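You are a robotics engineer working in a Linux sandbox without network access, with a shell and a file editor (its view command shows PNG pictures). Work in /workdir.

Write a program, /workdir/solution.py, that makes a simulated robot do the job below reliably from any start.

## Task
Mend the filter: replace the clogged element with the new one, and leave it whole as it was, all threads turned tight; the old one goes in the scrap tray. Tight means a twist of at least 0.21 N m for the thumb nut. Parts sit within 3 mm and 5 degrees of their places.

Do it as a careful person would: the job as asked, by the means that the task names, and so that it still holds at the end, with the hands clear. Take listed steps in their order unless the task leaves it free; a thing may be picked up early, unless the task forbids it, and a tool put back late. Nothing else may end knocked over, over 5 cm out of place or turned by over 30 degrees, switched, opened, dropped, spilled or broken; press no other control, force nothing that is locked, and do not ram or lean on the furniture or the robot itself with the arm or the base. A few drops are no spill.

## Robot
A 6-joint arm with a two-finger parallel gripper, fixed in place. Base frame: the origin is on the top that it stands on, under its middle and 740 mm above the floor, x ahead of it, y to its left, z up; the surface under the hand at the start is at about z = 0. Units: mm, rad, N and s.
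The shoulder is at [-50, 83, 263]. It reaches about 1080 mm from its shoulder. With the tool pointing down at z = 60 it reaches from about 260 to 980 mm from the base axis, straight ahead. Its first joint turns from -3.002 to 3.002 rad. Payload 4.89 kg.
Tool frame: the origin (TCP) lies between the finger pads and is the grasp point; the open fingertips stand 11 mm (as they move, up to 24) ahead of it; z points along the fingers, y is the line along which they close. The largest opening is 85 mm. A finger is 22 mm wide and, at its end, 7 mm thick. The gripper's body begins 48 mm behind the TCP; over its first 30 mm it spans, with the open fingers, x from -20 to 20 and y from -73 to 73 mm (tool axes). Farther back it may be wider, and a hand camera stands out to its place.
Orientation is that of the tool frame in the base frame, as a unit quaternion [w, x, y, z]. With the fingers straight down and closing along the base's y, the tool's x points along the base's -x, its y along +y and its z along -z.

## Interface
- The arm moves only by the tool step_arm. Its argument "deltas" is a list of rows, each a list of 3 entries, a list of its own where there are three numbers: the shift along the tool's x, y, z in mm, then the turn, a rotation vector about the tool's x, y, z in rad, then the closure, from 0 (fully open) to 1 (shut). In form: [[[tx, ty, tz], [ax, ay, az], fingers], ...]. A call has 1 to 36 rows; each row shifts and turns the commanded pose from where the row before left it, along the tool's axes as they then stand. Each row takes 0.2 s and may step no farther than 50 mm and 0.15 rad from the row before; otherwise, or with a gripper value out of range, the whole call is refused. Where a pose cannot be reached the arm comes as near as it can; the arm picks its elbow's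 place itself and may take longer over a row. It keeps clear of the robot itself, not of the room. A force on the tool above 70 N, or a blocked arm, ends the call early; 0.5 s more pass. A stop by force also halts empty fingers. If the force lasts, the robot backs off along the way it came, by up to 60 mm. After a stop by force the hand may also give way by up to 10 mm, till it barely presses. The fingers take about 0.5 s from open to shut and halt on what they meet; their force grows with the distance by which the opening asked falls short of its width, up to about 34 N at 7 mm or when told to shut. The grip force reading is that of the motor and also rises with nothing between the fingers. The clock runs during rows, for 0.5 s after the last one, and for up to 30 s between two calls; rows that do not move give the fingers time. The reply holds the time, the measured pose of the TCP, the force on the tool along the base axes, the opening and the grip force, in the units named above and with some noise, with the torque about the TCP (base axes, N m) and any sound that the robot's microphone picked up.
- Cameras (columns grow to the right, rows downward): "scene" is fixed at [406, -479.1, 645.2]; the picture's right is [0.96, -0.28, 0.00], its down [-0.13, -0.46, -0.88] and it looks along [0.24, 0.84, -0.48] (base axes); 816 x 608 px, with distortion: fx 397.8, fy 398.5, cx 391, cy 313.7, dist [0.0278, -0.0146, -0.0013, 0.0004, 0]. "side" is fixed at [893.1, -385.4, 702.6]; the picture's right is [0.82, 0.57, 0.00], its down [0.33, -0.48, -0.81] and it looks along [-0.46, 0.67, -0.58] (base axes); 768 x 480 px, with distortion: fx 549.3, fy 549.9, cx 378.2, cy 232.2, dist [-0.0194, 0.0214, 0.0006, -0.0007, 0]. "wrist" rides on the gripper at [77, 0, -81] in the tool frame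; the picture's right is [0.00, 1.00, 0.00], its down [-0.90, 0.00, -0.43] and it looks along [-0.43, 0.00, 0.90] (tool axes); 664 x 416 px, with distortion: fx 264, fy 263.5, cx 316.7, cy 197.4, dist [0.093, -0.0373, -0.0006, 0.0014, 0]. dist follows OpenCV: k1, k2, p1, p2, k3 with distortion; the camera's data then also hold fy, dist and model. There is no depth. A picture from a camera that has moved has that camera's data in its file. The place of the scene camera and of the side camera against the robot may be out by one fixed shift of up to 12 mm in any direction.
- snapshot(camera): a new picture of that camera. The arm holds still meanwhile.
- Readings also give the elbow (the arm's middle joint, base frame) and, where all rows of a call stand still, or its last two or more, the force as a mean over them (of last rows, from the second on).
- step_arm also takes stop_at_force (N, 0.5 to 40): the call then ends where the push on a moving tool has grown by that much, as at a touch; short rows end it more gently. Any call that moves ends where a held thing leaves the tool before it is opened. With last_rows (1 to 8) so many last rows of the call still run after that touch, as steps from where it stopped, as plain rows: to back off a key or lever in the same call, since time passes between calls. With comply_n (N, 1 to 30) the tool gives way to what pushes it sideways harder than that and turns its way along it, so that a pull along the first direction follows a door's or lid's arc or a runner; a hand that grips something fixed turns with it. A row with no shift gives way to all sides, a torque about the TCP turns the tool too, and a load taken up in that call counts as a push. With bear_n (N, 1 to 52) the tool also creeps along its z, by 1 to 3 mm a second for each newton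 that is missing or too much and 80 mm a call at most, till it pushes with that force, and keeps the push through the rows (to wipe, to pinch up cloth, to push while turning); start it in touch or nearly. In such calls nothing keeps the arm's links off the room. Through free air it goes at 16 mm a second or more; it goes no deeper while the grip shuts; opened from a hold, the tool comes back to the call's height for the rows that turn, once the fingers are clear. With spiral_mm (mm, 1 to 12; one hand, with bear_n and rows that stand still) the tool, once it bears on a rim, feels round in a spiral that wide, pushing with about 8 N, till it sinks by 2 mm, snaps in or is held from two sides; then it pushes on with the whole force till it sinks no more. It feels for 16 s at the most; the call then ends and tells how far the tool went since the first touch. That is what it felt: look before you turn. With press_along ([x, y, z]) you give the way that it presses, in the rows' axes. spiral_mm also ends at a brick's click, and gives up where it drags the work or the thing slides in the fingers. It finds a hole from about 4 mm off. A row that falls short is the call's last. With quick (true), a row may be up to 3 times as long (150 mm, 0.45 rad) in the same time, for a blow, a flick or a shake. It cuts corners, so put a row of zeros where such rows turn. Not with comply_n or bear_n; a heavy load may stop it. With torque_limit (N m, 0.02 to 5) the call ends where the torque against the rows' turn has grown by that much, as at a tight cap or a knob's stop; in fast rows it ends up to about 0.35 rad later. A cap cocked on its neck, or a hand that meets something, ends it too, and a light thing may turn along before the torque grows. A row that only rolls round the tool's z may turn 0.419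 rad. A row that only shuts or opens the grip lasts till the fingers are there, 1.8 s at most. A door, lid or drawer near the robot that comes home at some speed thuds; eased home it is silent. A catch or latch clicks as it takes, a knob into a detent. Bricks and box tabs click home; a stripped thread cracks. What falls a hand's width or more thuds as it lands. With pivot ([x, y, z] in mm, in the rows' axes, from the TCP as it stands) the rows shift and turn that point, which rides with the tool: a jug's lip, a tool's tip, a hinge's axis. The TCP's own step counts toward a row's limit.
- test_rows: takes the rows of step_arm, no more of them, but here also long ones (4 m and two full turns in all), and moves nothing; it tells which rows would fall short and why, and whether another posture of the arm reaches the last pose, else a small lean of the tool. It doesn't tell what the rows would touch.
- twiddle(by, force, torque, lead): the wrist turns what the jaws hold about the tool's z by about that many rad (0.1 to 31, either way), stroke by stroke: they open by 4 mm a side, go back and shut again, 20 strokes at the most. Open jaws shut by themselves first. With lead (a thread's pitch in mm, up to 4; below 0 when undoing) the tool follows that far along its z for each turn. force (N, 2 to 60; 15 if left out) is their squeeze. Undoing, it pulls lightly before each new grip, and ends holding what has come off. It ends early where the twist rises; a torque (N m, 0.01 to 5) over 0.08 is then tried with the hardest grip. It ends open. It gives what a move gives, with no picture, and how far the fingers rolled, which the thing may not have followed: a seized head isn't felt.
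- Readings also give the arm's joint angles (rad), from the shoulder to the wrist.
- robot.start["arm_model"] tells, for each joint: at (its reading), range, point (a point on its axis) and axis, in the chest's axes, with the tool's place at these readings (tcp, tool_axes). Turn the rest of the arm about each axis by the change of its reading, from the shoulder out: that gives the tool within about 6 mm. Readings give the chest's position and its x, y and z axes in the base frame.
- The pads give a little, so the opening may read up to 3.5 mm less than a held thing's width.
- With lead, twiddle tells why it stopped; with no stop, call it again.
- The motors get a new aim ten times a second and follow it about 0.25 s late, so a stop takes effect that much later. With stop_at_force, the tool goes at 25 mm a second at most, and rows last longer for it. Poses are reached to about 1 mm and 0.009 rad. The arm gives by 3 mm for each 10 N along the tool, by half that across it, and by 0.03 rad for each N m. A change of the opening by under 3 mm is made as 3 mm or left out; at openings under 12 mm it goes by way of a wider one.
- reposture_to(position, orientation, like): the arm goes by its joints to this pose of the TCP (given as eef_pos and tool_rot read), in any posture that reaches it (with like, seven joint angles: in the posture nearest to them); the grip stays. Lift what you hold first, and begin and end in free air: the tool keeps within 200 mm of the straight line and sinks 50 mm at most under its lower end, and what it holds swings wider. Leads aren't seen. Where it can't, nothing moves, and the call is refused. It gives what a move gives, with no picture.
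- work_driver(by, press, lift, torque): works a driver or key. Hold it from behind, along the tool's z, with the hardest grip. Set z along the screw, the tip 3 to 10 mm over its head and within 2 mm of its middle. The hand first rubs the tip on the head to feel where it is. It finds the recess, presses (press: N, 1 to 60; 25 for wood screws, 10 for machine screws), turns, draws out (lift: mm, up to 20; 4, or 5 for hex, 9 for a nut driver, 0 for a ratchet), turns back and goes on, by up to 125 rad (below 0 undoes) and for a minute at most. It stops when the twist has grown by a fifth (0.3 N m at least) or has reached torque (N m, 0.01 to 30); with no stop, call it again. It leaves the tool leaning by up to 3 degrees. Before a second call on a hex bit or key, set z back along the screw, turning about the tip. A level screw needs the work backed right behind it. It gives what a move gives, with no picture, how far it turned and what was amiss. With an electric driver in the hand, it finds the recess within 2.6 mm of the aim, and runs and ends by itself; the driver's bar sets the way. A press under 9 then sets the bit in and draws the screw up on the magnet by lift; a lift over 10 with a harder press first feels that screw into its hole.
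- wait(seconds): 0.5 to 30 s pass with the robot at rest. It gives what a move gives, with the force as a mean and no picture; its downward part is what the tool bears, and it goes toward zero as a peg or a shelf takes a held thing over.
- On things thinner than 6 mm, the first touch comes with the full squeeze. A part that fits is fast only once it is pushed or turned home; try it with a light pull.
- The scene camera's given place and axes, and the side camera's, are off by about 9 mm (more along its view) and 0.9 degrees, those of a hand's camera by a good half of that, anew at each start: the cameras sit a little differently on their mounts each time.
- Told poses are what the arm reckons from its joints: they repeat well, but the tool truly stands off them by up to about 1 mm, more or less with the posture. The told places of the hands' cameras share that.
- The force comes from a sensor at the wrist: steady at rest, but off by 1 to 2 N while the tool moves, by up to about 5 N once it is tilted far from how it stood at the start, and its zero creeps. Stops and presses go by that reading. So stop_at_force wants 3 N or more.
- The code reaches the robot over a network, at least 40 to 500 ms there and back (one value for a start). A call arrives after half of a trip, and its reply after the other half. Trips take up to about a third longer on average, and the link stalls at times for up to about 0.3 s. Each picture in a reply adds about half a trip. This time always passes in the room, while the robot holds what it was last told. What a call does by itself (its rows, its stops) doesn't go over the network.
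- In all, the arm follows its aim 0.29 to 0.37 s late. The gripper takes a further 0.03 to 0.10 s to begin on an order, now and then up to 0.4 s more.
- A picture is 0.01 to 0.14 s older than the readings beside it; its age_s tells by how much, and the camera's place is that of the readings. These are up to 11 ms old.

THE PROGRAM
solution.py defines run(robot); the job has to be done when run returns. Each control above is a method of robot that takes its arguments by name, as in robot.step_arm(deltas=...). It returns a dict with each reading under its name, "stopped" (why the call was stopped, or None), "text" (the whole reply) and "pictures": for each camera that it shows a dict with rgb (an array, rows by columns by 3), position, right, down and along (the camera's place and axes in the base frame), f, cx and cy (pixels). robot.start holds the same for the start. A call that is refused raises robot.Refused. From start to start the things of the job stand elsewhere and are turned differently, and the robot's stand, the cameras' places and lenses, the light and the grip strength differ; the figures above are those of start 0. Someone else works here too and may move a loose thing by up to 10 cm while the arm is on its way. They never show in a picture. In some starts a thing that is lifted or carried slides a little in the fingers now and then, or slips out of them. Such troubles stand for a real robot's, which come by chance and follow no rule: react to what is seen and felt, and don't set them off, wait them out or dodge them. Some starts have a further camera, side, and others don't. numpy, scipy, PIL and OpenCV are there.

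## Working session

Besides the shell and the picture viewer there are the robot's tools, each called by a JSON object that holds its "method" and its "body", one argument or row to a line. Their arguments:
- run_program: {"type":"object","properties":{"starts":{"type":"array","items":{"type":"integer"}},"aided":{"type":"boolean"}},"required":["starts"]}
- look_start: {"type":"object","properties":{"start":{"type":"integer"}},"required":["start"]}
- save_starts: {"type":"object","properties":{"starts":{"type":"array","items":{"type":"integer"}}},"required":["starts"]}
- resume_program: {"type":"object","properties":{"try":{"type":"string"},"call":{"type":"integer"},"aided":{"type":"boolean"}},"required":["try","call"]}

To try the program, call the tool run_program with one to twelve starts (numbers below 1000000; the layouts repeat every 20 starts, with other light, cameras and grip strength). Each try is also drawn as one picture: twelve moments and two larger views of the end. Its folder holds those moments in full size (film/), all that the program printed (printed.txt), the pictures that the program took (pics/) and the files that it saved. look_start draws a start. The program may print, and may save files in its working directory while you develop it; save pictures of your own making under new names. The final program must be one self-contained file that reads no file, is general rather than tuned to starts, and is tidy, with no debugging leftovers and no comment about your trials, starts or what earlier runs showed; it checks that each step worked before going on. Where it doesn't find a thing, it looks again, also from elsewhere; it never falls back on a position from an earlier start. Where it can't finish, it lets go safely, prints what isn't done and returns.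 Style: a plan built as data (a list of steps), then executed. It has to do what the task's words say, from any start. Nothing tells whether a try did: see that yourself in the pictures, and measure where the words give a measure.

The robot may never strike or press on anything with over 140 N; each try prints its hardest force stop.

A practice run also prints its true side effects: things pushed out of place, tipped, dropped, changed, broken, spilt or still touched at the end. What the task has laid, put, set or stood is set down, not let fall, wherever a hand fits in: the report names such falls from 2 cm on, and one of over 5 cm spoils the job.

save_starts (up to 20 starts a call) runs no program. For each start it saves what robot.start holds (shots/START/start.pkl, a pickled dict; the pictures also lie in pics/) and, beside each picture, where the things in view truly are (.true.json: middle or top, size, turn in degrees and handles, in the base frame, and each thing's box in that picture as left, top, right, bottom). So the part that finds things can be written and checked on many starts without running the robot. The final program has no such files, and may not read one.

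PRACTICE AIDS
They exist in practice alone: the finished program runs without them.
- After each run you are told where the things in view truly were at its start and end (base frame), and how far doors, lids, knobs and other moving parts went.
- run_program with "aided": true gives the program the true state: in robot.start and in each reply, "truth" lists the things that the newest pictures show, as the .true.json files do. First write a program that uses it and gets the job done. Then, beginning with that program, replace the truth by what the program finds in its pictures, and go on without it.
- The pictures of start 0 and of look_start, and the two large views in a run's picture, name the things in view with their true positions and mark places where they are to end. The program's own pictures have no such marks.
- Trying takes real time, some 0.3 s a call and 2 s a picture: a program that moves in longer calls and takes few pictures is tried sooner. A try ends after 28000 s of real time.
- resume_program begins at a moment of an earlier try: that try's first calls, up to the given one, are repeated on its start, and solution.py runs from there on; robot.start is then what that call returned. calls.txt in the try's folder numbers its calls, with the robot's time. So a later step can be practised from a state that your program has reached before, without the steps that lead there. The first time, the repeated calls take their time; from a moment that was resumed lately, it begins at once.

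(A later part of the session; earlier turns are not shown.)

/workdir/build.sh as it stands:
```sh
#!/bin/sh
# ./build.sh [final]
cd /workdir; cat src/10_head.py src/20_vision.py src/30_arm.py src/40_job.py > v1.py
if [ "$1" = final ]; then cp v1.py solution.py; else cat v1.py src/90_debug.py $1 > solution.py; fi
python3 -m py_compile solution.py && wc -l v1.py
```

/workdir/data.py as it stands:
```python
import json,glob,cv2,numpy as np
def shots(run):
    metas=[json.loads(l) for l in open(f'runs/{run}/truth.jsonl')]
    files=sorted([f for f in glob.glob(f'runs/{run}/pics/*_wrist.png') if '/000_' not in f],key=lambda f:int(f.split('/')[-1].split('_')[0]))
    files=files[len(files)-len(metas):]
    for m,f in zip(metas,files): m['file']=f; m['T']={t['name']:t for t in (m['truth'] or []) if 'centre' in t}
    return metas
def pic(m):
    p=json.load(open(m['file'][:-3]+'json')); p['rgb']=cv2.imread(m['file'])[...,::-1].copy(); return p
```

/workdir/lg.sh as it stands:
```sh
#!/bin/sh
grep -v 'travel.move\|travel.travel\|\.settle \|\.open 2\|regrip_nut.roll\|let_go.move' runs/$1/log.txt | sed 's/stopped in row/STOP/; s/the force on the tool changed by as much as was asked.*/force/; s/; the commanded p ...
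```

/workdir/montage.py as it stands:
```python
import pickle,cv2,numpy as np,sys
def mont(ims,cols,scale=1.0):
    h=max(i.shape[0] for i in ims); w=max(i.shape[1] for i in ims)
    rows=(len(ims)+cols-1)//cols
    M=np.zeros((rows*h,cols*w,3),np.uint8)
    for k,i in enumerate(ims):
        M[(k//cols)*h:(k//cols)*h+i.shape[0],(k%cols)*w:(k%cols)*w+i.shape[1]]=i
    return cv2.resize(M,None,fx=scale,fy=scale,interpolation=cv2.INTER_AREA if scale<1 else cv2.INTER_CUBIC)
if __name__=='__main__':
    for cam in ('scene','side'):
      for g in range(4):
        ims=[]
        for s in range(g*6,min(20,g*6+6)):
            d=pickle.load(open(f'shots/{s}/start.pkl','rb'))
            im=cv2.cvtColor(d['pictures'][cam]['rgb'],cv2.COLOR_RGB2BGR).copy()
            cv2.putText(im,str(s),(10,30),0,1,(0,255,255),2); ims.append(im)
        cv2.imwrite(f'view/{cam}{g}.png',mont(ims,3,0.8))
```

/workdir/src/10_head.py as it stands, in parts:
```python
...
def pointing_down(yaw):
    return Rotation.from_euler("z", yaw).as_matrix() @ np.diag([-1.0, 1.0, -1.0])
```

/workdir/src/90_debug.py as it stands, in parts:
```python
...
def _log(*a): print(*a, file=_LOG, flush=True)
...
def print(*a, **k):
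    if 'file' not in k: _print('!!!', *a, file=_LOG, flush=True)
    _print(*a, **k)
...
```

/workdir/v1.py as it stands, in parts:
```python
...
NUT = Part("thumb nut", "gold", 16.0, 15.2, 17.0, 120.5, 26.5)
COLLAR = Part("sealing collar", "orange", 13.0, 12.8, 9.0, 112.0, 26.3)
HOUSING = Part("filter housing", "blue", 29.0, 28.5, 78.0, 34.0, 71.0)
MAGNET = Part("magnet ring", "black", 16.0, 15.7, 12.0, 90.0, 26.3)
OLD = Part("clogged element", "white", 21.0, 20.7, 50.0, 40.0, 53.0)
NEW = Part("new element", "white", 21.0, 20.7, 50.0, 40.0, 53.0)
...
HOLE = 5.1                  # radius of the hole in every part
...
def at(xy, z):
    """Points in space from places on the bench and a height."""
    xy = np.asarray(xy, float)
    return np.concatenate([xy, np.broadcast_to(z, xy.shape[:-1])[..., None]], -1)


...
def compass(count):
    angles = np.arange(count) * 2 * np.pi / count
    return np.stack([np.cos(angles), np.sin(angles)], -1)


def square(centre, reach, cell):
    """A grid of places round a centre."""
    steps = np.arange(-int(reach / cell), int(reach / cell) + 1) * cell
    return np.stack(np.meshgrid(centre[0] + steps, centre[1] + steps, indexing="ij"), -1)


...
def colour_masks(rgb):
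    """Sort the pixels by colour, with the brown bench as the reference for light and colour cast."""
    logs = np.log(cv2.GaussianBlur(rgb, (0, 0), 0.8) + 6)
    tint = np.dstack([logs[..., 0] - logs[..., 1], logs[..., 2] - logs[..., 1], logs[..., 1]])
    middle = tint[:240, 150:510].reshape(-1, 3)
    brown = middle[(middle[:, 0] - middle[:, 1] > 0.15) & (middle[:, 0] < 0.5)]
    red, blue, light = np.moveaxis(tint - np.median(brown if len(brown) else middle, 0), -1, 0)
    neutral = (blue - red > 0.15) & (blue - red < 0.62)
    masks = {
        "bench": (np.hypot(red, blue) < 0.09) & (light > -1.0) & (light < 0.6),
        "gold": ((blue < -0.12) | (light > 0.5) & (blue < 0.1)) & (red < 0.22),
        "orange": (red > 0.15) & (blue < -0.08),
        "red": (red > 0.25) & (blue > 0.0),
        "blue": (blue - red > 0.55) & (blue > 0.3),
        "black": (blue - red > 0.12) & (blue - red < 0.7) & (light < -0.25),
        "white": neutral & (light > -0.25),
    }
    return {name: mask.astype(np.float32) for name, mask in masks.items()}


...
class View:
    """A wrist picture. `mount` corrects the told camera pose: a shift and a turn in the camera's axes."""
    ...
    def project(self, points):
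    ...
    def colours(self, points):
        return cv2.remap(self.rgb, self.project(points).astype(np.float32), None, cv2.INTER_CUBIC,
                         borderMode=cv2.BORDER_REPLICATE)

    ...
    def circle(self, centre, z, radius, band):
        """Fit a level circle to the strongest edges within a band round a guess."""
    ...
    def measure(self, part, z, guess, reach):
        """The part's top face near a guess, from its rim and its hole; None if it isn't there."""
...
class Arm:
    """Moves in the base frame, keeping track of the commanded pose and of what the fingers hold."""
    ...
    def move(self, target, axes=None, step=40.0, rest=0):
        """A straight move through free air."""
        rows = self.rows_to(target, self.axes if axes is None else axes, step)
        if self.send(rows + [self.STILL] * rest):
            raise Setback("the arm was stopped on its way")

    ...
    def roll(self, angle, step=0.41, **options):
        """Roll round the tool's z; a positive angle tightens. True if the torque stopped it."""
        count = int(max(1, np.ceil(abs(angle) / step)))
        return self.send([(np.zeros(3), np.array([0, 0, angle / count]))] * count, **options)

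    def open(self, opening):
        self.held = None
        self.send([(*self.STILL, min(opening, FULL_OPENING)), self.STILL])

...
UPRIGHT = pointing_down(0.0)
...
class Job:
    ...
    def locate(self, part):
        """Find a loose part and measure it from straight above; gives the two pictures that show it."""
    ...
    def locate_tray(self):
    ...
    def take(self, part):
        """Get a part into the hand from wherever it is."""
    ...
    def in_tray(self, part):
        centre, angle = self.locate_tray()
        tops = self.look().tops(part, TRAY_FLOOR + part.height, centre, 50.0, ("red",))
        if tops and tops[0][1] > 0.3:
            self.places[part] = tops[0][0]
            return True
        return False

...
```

View /workdir/view/a.png

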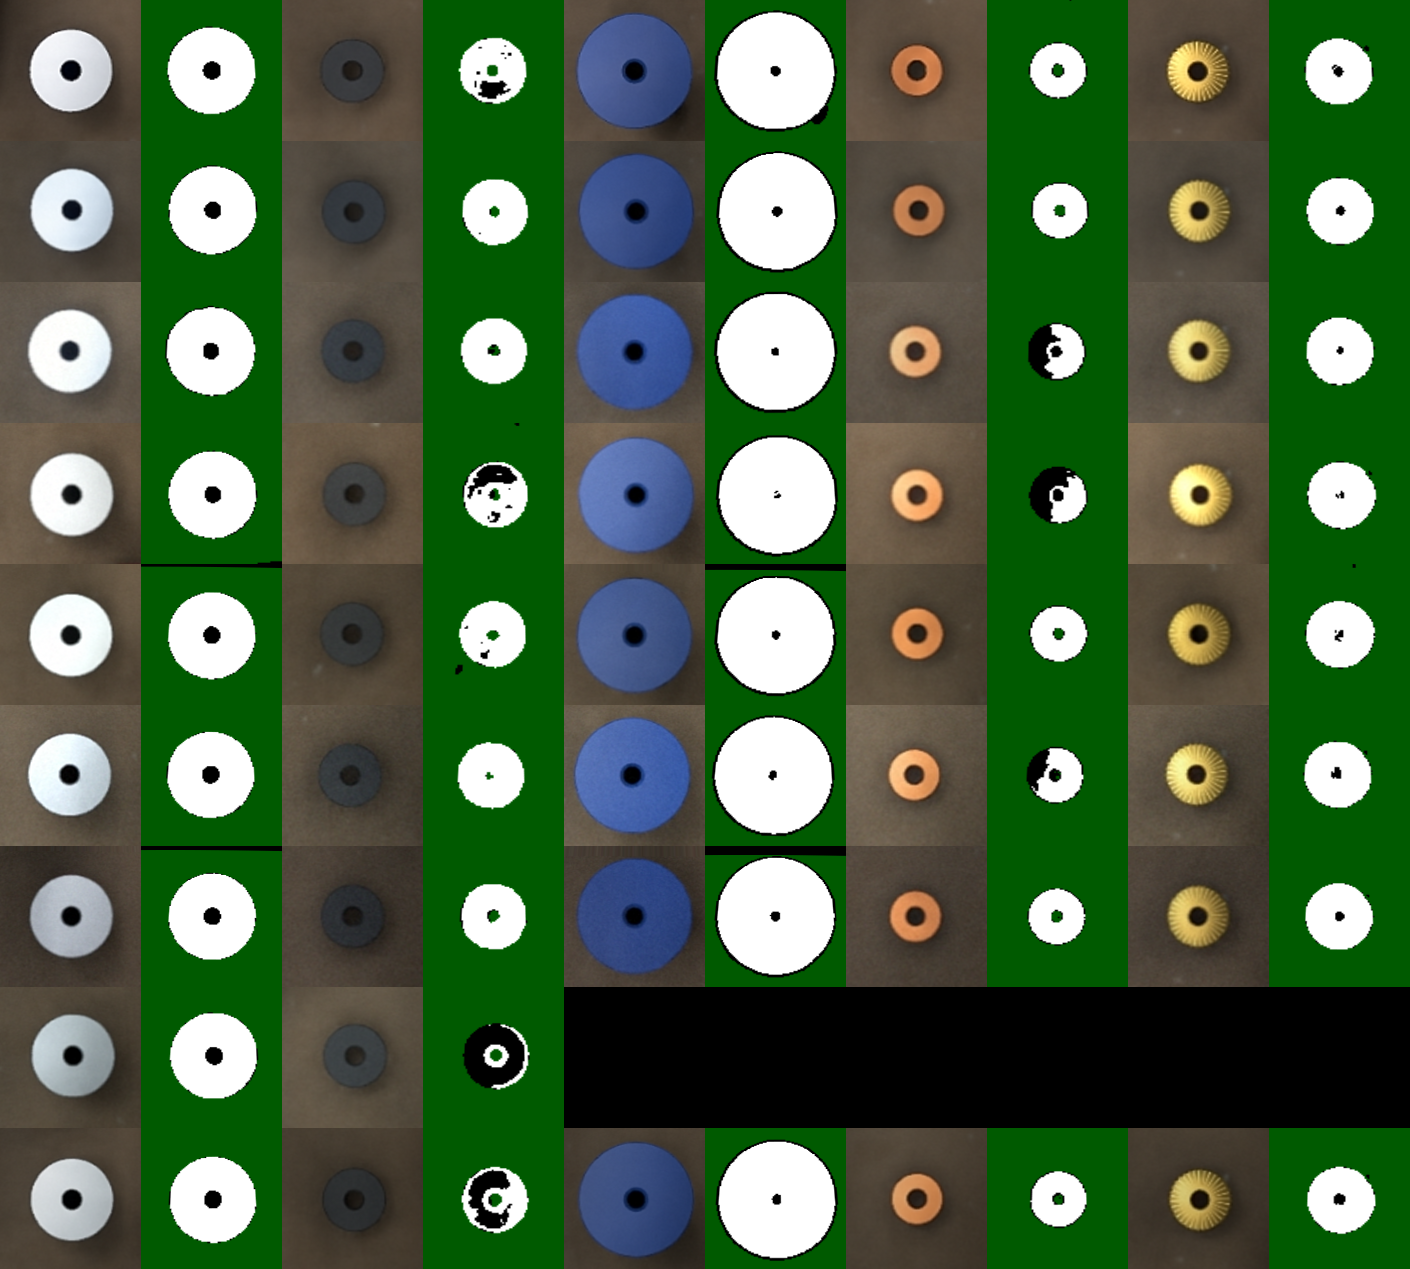

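```bash
cd /workdir; cat > t_col2.py <<'E'
from v1 import *
from data import *
import collections,pickle
np.set_printoptions(precision=2,suppress=True,linewidth=200)
S=collections.defaultdict(list); B=[]
for run in ['012_start0','012_start1']+[f'013_start{s}' for s in range(2,14)]:
    for m in shots(run):
        p=pic(m); v=View(p,np.array(m['mount']))
        logs = np.log(cv2.GaussianBlur(v.rgb, (0, 0), 0.8) + 6)
        tint = np.dstack([logs[..., 0] - logs[..., 1], logs[..., 2] - logs[..., 1], logs[..., 1]])
        middle = tint[:240, 150:510].reshape(-1, 3)
        brown = middle[(middle[:, 0] - middle[:, 1] > 0.15) & (middle[:, 0] < 0.5)]
        ref=np.median(brown,0); B.append((run,len(brown)/len(middle),ref,v.masks['bench'][:240,150:510].mean(),m['n']))
        D=(tint-ref).astype(np.float32)
        for part in (NEW,OLD,MAGNET,HOUSING,COLLAR,NUT):
            if part.name not in m['T'] or not any(m['mount']): continue
            c=np.array(m['T'][part.name]['centre']); z=c[2]+part.height/2
            if part is HOUSING and c[2]>60 and c[2]<80 and 'sealing collar' in m['T'] and m['T']['sealing collar']['centre'][2]>100: continue
            if part is COLLAR and c[2]>100 and 'thumb nut' in m['T'] and m['T']['thumb nut']['centre'][2]>100: continue
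            top=v.measure(part,z,c[:2],3) if 0 else None
            P=at(c[:2]+compass(24)*(HOLE+part.rim)/2,z); uv=v.project(P)
            if uv[:,0].min()<100 or uv[:,0].max()>560 or uv[:,1].min()<3 or uv[:,1].max()>(300 if m['held']==part.name else 225): continue
            if v.circle(c[:2],z,part.rim,2.0).support<0.7: continue
            S[part.name].append(np.median(cv2.remap(D,uv[None].astype(np.float32),None,cv2.INTER_LINEAR)[0],0))
for k,x in S.items():
    x=np.array(x); x=np.c_[x,x[:,1]-x[:,0]]; print(k,len(x)); 
    for i,n in enumerate(('red','blue','light','b-r')): print('   ',n,np.percentile(x[:,i],[0,2,10,50,90,98,100]))
by=collections.defaultdict(list)
for b in B: by[b[0]].append(b)
for r,b in by.items(): R=np.array([x[2] for x in b]); print(r,'brown frac min %.2f'%min(x[1] for x in b),'bench frac min %.2f'%min(x[3] for x in b),'ref',np.median(R,0),'lo',R.min(0),'hi',R.max(0))
E
python3 t_col2.py
```

```text
thumb nut 176
    red [-0.13 -0.12 -0.06 -0.01  0.04  0.05  0.06]
    blue [-0.62 -0.53 -0.51 -0.46 -0.33 -0.27 -0.2 ]
    light [-0.93 -0.09  0.12  0.79  0.93  0.96  1.01]
    b-r [-0.64 -0.59 -0.56 -0.44 -0.27 -0.19 -0.07]
sealing collar 232
    red [-0.05  0.13  0.22  0.31  0.34  0.35  0.35]
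    blue [-0.36 -0.31 -0.3  -0.28 -0.23 -0.14 -0.07]
    light [-1.43 -0.33 -0.13  0.27  0.65  0.78  0.83]
    b-r [-0.7  -0.65 -0.63 -0.6  -0.45 -0.3  -0.03]
filter housing 71
    red [-0.73 -0.72 -0.68 -0.47 -0.4  -0.38 -0.38]
    blue [0.62 0.63 0.66 0.73 0.84 0.84 0.85]
    light [-0.26 -0.25 -0.17 -0.    0.16  0.22  0.24]
    b-r [1.01 1.02 1.07 1.21 1.52 1.56 1.57]
magnet ring 123
    red [-0.21 -0.2  -0.19 -0.19 -0.18 -0.17 -0.16]
    blue [0.21 0.21 0.22 0.23 0.24 0.24 0.25]
    light [-1.62 -1.36 -0.91 -0.39 -0.17 -0.05  0.02]
    b-r [0.38 0.39 0.4  0.42 0.43 0.44 0.46]
clogged element 101
    red [-0.29 -0.22 -0.2  -0.18 -0.18 -0.17 -0.17]
    blue [0.17 0.19 0.2  0.22 0.23 0.24 0.25]
    light [-1.17  0.12  0.27  0.8   0.92  0.96  1.03]
    b-r [0.35 0.38 0.39 0.4  0.44 0.47 0.48]
new element 102
    red [-0.29 -0.21 -0.2  -0.18 -0.15 -0.11 -0.11]
    blue [0.14 0.14 0.17 0.22 0.23 0.24 0.24]
    light [-0.81 -0.67  0.15  0.76  1.08  1.2   1.23]
    b-r [0.25 0.26 0.32 0.4  0.43 0.44 0.49]
012_start0 brown frac min 0.52 bench frac min 0.49 ref [ 0.19 -0.19  4.32] lo [ 0.18 -0.2   3.88] hi [ 0.19 -0.18  4.47]
012_start1 brown frac min 0.63 bench frac min 0.59 ref [ 0.15 -0.17  4.61] lo [ 0.13 -0.17  4.07] hi [ 0.15 -0.16  4.82]
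013_start2 brown frac min 0.67 bench frac min 0.64 ref [ 0.16 -0.19  4.43] lo [ 0.15 -0.2   4.  ] hi [ 0.17 -0.19  4.64]
013_start3 brown frac min 0.69 bench frac min 0.64 ref [ 0.11 -0.15  4.43] lo [ 0.09 -0.16  4.01] hi [ 0.11 -0.14  4.66]
013_start4 brown frac min 0.82 bench frac min 0.77 ref [ 0.15 -0.24  4.31] lo [ 0.15 -0.24  4.14] hi [ 0.16 -0.23  4.54]
013_start5 brown frac min 0.58 bench frac min 0.54 ref [ 0.11 -0.15  4.56] lo [ 0.1  -0.15  4.19] hi [ 0.11 -0.14  4.69]
013_start6 brown frac min 0.84 bench frac min 0.77 ref [ 0.22 -0.25  4.29] lo [ 0.22 -0.26  4.13] hi [ 0.23 -0.25  4.53]
013_start7 brown frac min 0.61 bench frac min 0.56 ref [ 0.16 -0.23  4.54] lo [ 0.15 -0.24  4.17] hi [ 0.16 -0.22  4.71]
013_start8 brown frac min 0.70 bench frac min 0.64 ref [ 0.15 -0.23  4.46] lo [ 0.13 -0.24  3.92] hi [ 0.15 -0.22  4.71]
013_start9 brown frac min 0.54 bench frac min 0.50 ref [ 0.12 -0.19  4.52] lo [ 0.11 -0.2   4.03] hi [ 0.12 -0.18  4.68]
013_start10 brown frac min 0.47 bench frac min 0.38 ref [ 0.11 -0.17  4.46] lo [ 0.1  -0.17  4.33] hi [ 0.11 -0.17  4.53]
013_start11 brown frac min 0.58 bench frac min 0.55 ref [ 0.14 -0.16  4.32] lo [ 0.13 -0.17  3.76] hi [ 0.15 -0.16  4.58]
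013_start12 brown frac min 0.53 bench frac min 0.49 ref [ 0.11 -0.2   4.43] lo [ 0.1  -0.2   4.27] hi [ 0.12 -0.19  4.61]
013_start13 brown frac min 0.57 bench frac min 0.52 ref [ 0.14 -0.21  4.19] lo [ 0.14 -0.22  3.7 ] hi [ 0.14 -0.2   4.34]
```

```bash
cd /workdir; cat > src/x_reach.py <<'E'
def run(robot):
    a=Arm(robot)
    def leaning(yaw,lean): return pointing_down(yaw)@Rotation.from_euler('y',lean).as_matrix()
    def test(poses):
        p,R=a.aim,a.axes; rows=[]
        for q,S in poses:
            rows.append([list(map(float,R.T@(q-p))),list(map(float,Rotation.from_matrix(R.T@S).as_rotvec())),0.3]); p,R=q,S
        o=robot.test_rows(deltas=rows); return o
    a.move(np.array([450,100,400.]),UPRIGHT)
    o=test([(np.array([330,0,200.]),UPRIGHT),(np.array([330,0,26.]),UPRIGHT)]); _log(o)
    o=test([(np.array([530,0,200.]),UPRIGHT),(np.array([530,0,26.]),UPRIGHT)]); _log(o)
    for ang in (-0.4,0.2,0.7):
      for yaw in (0,1.5,-1.5,2.7):
        line=''
        for r in (240,270,300,330,350,370,400,900,930,960,990):
            q=r*np.array([np.cos(ang),np.sin(ang)]); o=test([(at(q,200),pointing_down(yaw)),(at(q,26),pointing_down(yaw))])
            line+=f' {r}:'+('X' if 'short' in o['text'] else 'ok')
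        _log(ang,yaw,line)
    for y in (-120,0):
      for lean in (0.96,-0.61,-0.96,0.61):
        line=''
        for x in (400,450,500,550,600,650,700,750):
            q=np.array([x,y]); o=test([(at(q,200),UPRIGHT),(at(q,25),UPRIGHT),(at(q,25),leaning(0,lean))])
            line+=f' {x}:'+('X' if 'short' in o['text'] else 'ok')
        _log(y,lean,leaning(0,lean)[:,2],line)
E
./build.sh src/x_reach.py
```

```text
821 v1.py
```

{"method": "run_program", "body": {
  "starts": [1],
  "aided": true
}}

```text
start 1: the program ran to its end; ended at 29 s after 199 calls; force stops 0; side effects: none; picture: runs/014_start1/film.png
truly, at the start (base frame, mm): new element middle [600.0, 37.0, 25.0], turned -11.0 degrees; filter housing middle [500.0, 140.0, 73.0], turned 0.0 degrees; sealing collar middle [500.0, 140.0, 116.0], turned 0.0 degrees; thumb nut middle [500.0, 140.0, 129.0], turned 0.0 degrees; scrap tray top [724.0, 180.0, 4.0], turned 7.0 degrees; leaflet middle [569.0, 410.0, 133.0], turned -15.0 degrees
truly, at the end (base frame, mm): new element middle [600.0, 37.0, 25.0], turned -11.0 degrees; filter housing middle [500.0, 140.0, 73.0], turned 0.0 degrees; sealing collar middle [500.0, 140.0, 116.0], turned 0.0 degrees; thumb nut middle [500.0, 140.0, 129.0], turned 0.0 degrees; scrap tray top [724.0, 180.0, 4.0], turned 7.0 degrees
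```

```bash
cd /workdir; cat runs/014_start1/log.txt | cut -c1-700
```

```text
{'stopped': None, 'text': "would fall short: row 2 (row 2: the arm would meet the robot's body; short by 61.0 mm and 0.0 rad; no clear posture reaches the last pose from here; it does with the tool turned by [-0.192, 0.192, 0.0] rad about the base axes)", 'would fall short': "row 2 (row 2: the arm would meet the robot's body; short by 61.0 mm and 0.0 rad; no clear posture reaches the last pose from here; it does with the tool turned by [-0.192, 0.192, 0.0] rad about the base axes)", 'truth': [{'name': 'new element', 'centre': [600.0, 37.0, 25.0], 'size': [42.0, 42.0, 50.0], 'yaw': -11.0, 'tilt': 0, 'foot_top_z': [0.0, 50.0]}, {'name': 'filter housing', 'centre': [500.0, 140.0, 73.0], 'size':
{'stopped': None, 'text': 'every row is in reach', 'every row is in reach': '', 'truth': [{'name': 'new element', 'centre': [600.0, 37.0, 25.0], 'size': [42.0, 42.0, 50.0], 'yaw': -11.0, 'tilt': 0, 'foot_top_z': [0.0, 50.0]}, {'name': 'filter housing', 'centre': [500.0, 140.0, 73.0], 'size': [58.0, 58.0, 78.0], 'yaw': 0.0, 'tilt': 0, 'foot_top_z': [34.0, 112.0]}, {'name': 'sealing collar', 'centre': [500.0, 140.0, 116.0], 'size': [26.0, 26.0, 9.0], 'yaw': 0.0, 'tilt': 0, 'foot_top_z': [112.0, 121.0]}, {'name': 'thumb nut', 'centre': [500.0, 140.0, 129.0], 'size': [32.0, 32.0, 17.0], 'yaw': 0.0, 'tilt': 0, 'foot_top_z': [121.0, 138.0]}, {'name': 'scrap tray', 'top': [724.0, 180.0, 4.0], 'size
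-0.4 0  240:X 270:X 300:X 330:X 350:ok 370:ok 400:ok 900:ok 930:ok 960:ok 990:X
-0.4 1.5  240:X 270:X 300:X 330:X 350:ok 370:ok 400:ok 900:ok 930:ok 960:ok 990:X
-0.4 -1.5  240:X 270:X 300:X 330:X 350:ok 370:ok 400:ok 900:ok 930:ok 960:ok 990:X
-0.4 2.7  240:X 270:X 300:X 330:X 350:X 370:X 400:X 900:X 930:X 960:X 990:X
0.2 0  240:X 270:X 300:X 330:X 350:ok 370:ok 400:ok 900:ok 930:ok 960:ok 990:X
0.2 1.5  240:X 270:X 300:X 330:X 350:ok 370:ok 400:ok 900:ok 930:ok 960:ok 990:X
0.2 -1.5  240:X 270:X 300:X 330:X 350:ok 370:ok 400:ok 900:ok 930:ok 960:ok 990:X
0.2 2.7  240:X 270:X 300:X 330:X 350:ok 370:ok 400:ok 900:ok 930:ok 960:ok 990:X
0.7 0  240:X 270:X 300:X 330:ok 350:ok 370:ok 400:ok 900:ok 930:ok 960:X 990:X
0.7 1.5  240:X 270:X 300:X 330:ok 350:ok 370:ok 400:ok 900:ok 930:ok 960:X 990:X
0.7 -1.5  240:X 270:X 300:X 330:ok 350:ok 370:ok 400:ok 900:ok 930:ok 960:X 990:X
0.7 2.7  240:X 270:X 300:X 330:ok 350:ok 370:ok 400:ok 900:ok 930:ok 960:X 990:X
-120 0.96 [-0.82  0.   -0.57]  400:ok 450:ok 500:ok 550:ok 600:ok 650:ok 700:ok 750:ok
-120 -0.61 [ 0.57  0.   -0.82]  400:X 450:ok 500:ok 550:ok 600:ok 650:ok 700:ok 750:ok
-120 -0.96 [ 0.82  0.   -0.57]  400:X 450:X 500:X 550:ok 600:ok 650:ok 700:ok 750:ok
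-120 0.61 [-0.57  0.   -0.82]  400:ok 450:ok 500:ok 550:ok 600:ok 650:ok 700:ok 750:ok
0 0.96 [-0.82  0.   -0.57]  400:ok 450:ok 500:ok 550:ok 600:ok 650:ok 700:ok 750:ok
0 -0.61 [ 0.57  0.   -0.82]  400:X 450:X 500:ok 550:ok 600:ok 650:ok 700:ok 750:ok
0 -0.96 [ 0.82  0.   -0.57]  400:X 450:X 500:X 550:ok 600:ok 650:ok 700:ok 750:ok
0 0.61 [-0.57  0.   -0.82]  400:ok 450:ok 500:ok 550:ok 600:ok 650:ok 700:ok 750:ok
```

```bash
cd /workdir
python3 - <<'E'
s=open('src/20_vision.py').read()
a=s.index('    neutral = '); b=s.index('    return {name: mask')
s=s[:a]+'''    neutral = np.hypot(red + 0.19, blue - 0.22) < 0.17
    masks = {
        "bench": (np.hypot(red, blue) < 0.09) & (light > -1.0) & (light < 0.6),
        "gold": ((blue < -0.15) | (light > 0.6) & (blue < 0.05)) & (red < 0.13),
        "orange": (blue < -0.08) & (red > 0.13 - 0.2 * np.maximum(light - 0.4, 0)),
        "red": (red > 0.25) & (blue > 0.0),
        "blue": blue - red > 0.7,
        "black": neutral & (light < 0.25),
        "white": neutral & (light > -0.9),
    }
'''+s[b:]
open('src/20_vision.py','w').write(s)
E
./build.sh; cat > t_hand.py <<'E'
from v1 import *
from data import *
from montage import mont
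import collections
np.set_printoptions(precision=2,suppress=True,linewidth=200)
P={p.name:p for p in (NEW,OLD,MAGNET,HOUSING,COLLAR,NUT)}
out=collections.defaultdict(list); ims=[]
for run in ['012_start0','012_start1']+[f'013_start{s}' for s in range(2,14)]:
    for m in shots(run):
        if not m['held'] or 'locate' in m['who']: continue
        part=P[m['held']]; v=View(pic(m),np.array(m['mount'])); e=np.array(m['eef']); R=Rotation.from_quat(np.roll(m['rot'],-1)).as_matrix()
        z=e[2]-part.grip+part.height
        top=v.measure(part,z,e[:2],10)
        t=m['T'].get(part.name); tr=R.T@(np.array(t['centre'])-e+[0,0,part.grip-part.height/2]) if t else None
        if top is None: out[part.name].append((run[4:],m['who'][-14:],None)); ims.append(np.clip(v.colours(at(square(e,40,0.5),z)),0,255).astype(np.uint8)[...,::-1]); continue
        d=R.T@at(top.centre-e[:2],0)
        out[part.name].append((run[4:],m['who'][-14:],d[:2],round(top.radius/part.rim,3),round(top.support,2),tr))
for k,x in out.items():
    g=[y for y in x if y[2] is not None and y[5] is not None]; depth=81+P[k].grip-P[k].height
    e=np.array([[y[2][0]-y[5][0]-y[5][2]*77/depth,y[2][1]-y[5][1],(1/y[3]-1)*depth-y[5][2],y[4]] for y in g])
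    print(k,len(x),'none',sum(y[2] is None for y in x),'err(x,y,z by radius,sup) mean',e.mean(0),'sd',e.std(0),'min',e.min(0),'max',e.max(0))
    for y in g:
        if abs(y[5]).max()>1.8: print('    ',y)
for y in out['magnet ring'][:16]: print(y)
if ims: cv2.imwrite('view/b.png',mont(ims,8,1))
ims=[]
for s in (2,3,5,7,8,9,11,13):
    M=shots(f'013_start{s}')
    for part,who in ((NEW,'fit.take.locate.search'),(OLD,'scrap.take.sits'),(NEW,'fit.sits'),(OLD,'scrap.in_tray.locate_tray.search')):
        m=[m for m in M if m['who'].startswith(who) and part.name in m['T']][0]; v=View(pic(m),np.array(m['mount'])); u=v.project(m['T'][part.name]['centre'])
        ims.append(cv2.resize(cv2.getRectSubPix(v.picture['rgb'][...,::-1].copy(),(90,90),tuple(u)),None,fx=2,fy=2,interpolation=cv2.INTER_CUBIC))
cv2.imwrite('view/a.png',mont(ims,8,1))
E
python3 t_hand.py | sed 's/array//g; s/np.float64//g'
```

```text
821 v1.py
thumb nut 42 none 0 err(x,y,z by radius,sup) mean [0.72 0.02 0.1  0.61] sd [0.62 0.58 1.85 0.07] min [-0.76 -1.41 -2.87  0.5 ] max [2.04 1.65 3.38 0.8 ]
     ('start4', '.set_down.look', ([4.93, 0.29]), (0.992), (0.52), ([-0.  ,  0.41,  3.6 ]))
     ('start12', '.set_down.look', ([1.83, 0.18]), (0.979), (0.61), ([ 2.  , -0.49, -0.5 ]))
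sealing collar 54 none 0 err(x,y,z by radius,sup) mean [0.61 0.05 3.2  0.84] sd [0.53 0.62 0.71 0.09] min [-0.92 -1.33  0.2   0.64] max [1.54 1.58 4.55 1.  ]
     ('start5', 'thread_on.look', ([ 1.61, -0.28]), (0.953), (0.91), ([-0.4 ,  0.39,  1.8 ]))
filter housing 42 none 0 err(x,y,z by radius,sup) mean [ 1.12 -0.    0.22  0.72] sd [0.7  0.63 0.6  0.05] min [-0.43 -1.33 -1.    0.6 ] max [2.18 1.52 1.55 0.83]
magnet ring 42 none 0 err(x,y,z by radius,sup) mean [ 0.41 -0.01  1.74  0.76] sd [0.59 0.76 0.95 0.08] min [-0.78 -1.63 -1.1   0.6 ] max [1.82 1.47 3.19 0.92]
     ('start13', 'thread_on.look', ([3.42, 0.72]), (0.941), (0.63), ([-0.09, -0.38,  4.3 ]))
clogged element 22 none 0 err(x,y,z by radius,sup) mean [0.39 0.02 1.44 0.74] sd [0.41 0.62 0.56 0.06] min [-0.68 -0.91 -0.66  0.58] max [0.91 1.19 2.12 0.87]
new element 22 none 0 err(x,y,z by radius,sup) mean [0.4  0.11 1.32 0.82] sd [0.63 0.58 0.69 0.07] min [-0.63 -1.11 -0.5   0.73] max [1.78 1.22 2.07 0.94]
('start0', 'park.take.look', ([ 0.68, -0.03]), (0.974), (0.8), ([ 0.4, -0.1, -0.2]))
('start0', '.set_down.look', ([ 0.02, -0.25]), (0.976), (0.82), ([ 0.3,  0. , -0. ]))
('start0', 'fit.take.look', ([2.6 , 0.18]), (0.958), (0.87), ([1.5, 0. , 1.5]))
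('start0', 'thread_on.look', ([ 2.29, -0.08]), (0.955), (0.87), ([0.7, 0.2, 1.3]))
('start1', 'park.take.look', ([0.84, 0.12]), (1.007), (0.61), ([-0.1, -0.3, -0.1]))
('start1', '.set_down.look', ([ 0.87, -0.38]), (0.983), (0.67), ([-0.3,  0.4,  0. ]))
('start1', 'fit.take.look', ([2.19, 0.28]), (0.969), (0.92), ([0.6, 0.3, 0.8]))
('start1', 'thread_on.look', ([2.27, 0.51]), (0.969), (0.78), ([0.3, 0.1, 1.4]))
('start2', 'park.take.look', ([-0.53, -0.73]), (1.012), (0.73), ([-0.1,  0.3, -0.6]))
('start2', '.set_down.look', ([-0.62, -0.85]), (0.994), (0.81), ([-0.5,  0.2, -1.3]))
('start2', 'fit.take.look', ([ 0.46, -0.46]), (0.985), (0.78), ([ 0.3, -0.1,  0.6]))
('start2', 'thread_on.look', ([ 1.38, -0.63]), (1.0), (0.69), ([ 0.7, -0. ,  1.1]))
('start3', 'park.take.look', ([0.34, 0.9 ]), (0.978), (0.76), ([-0.5,  0.3,  0.4]))
('start3', '.set_down.look', ([0.53, 0.68]), (0.973), (0.81), ([-0.8, -0.3,  0.4]))
('start3', 'fit.take.look', ([1.42, 0.74]), (0.968), (0.87), ([ 0.5 , -0.21,  1.2 ]))
('start3', 'thread_on.look', ([1.35, 0.67]), (0.967), (0.8), ([0.1, 0.5, 0.8]))
```

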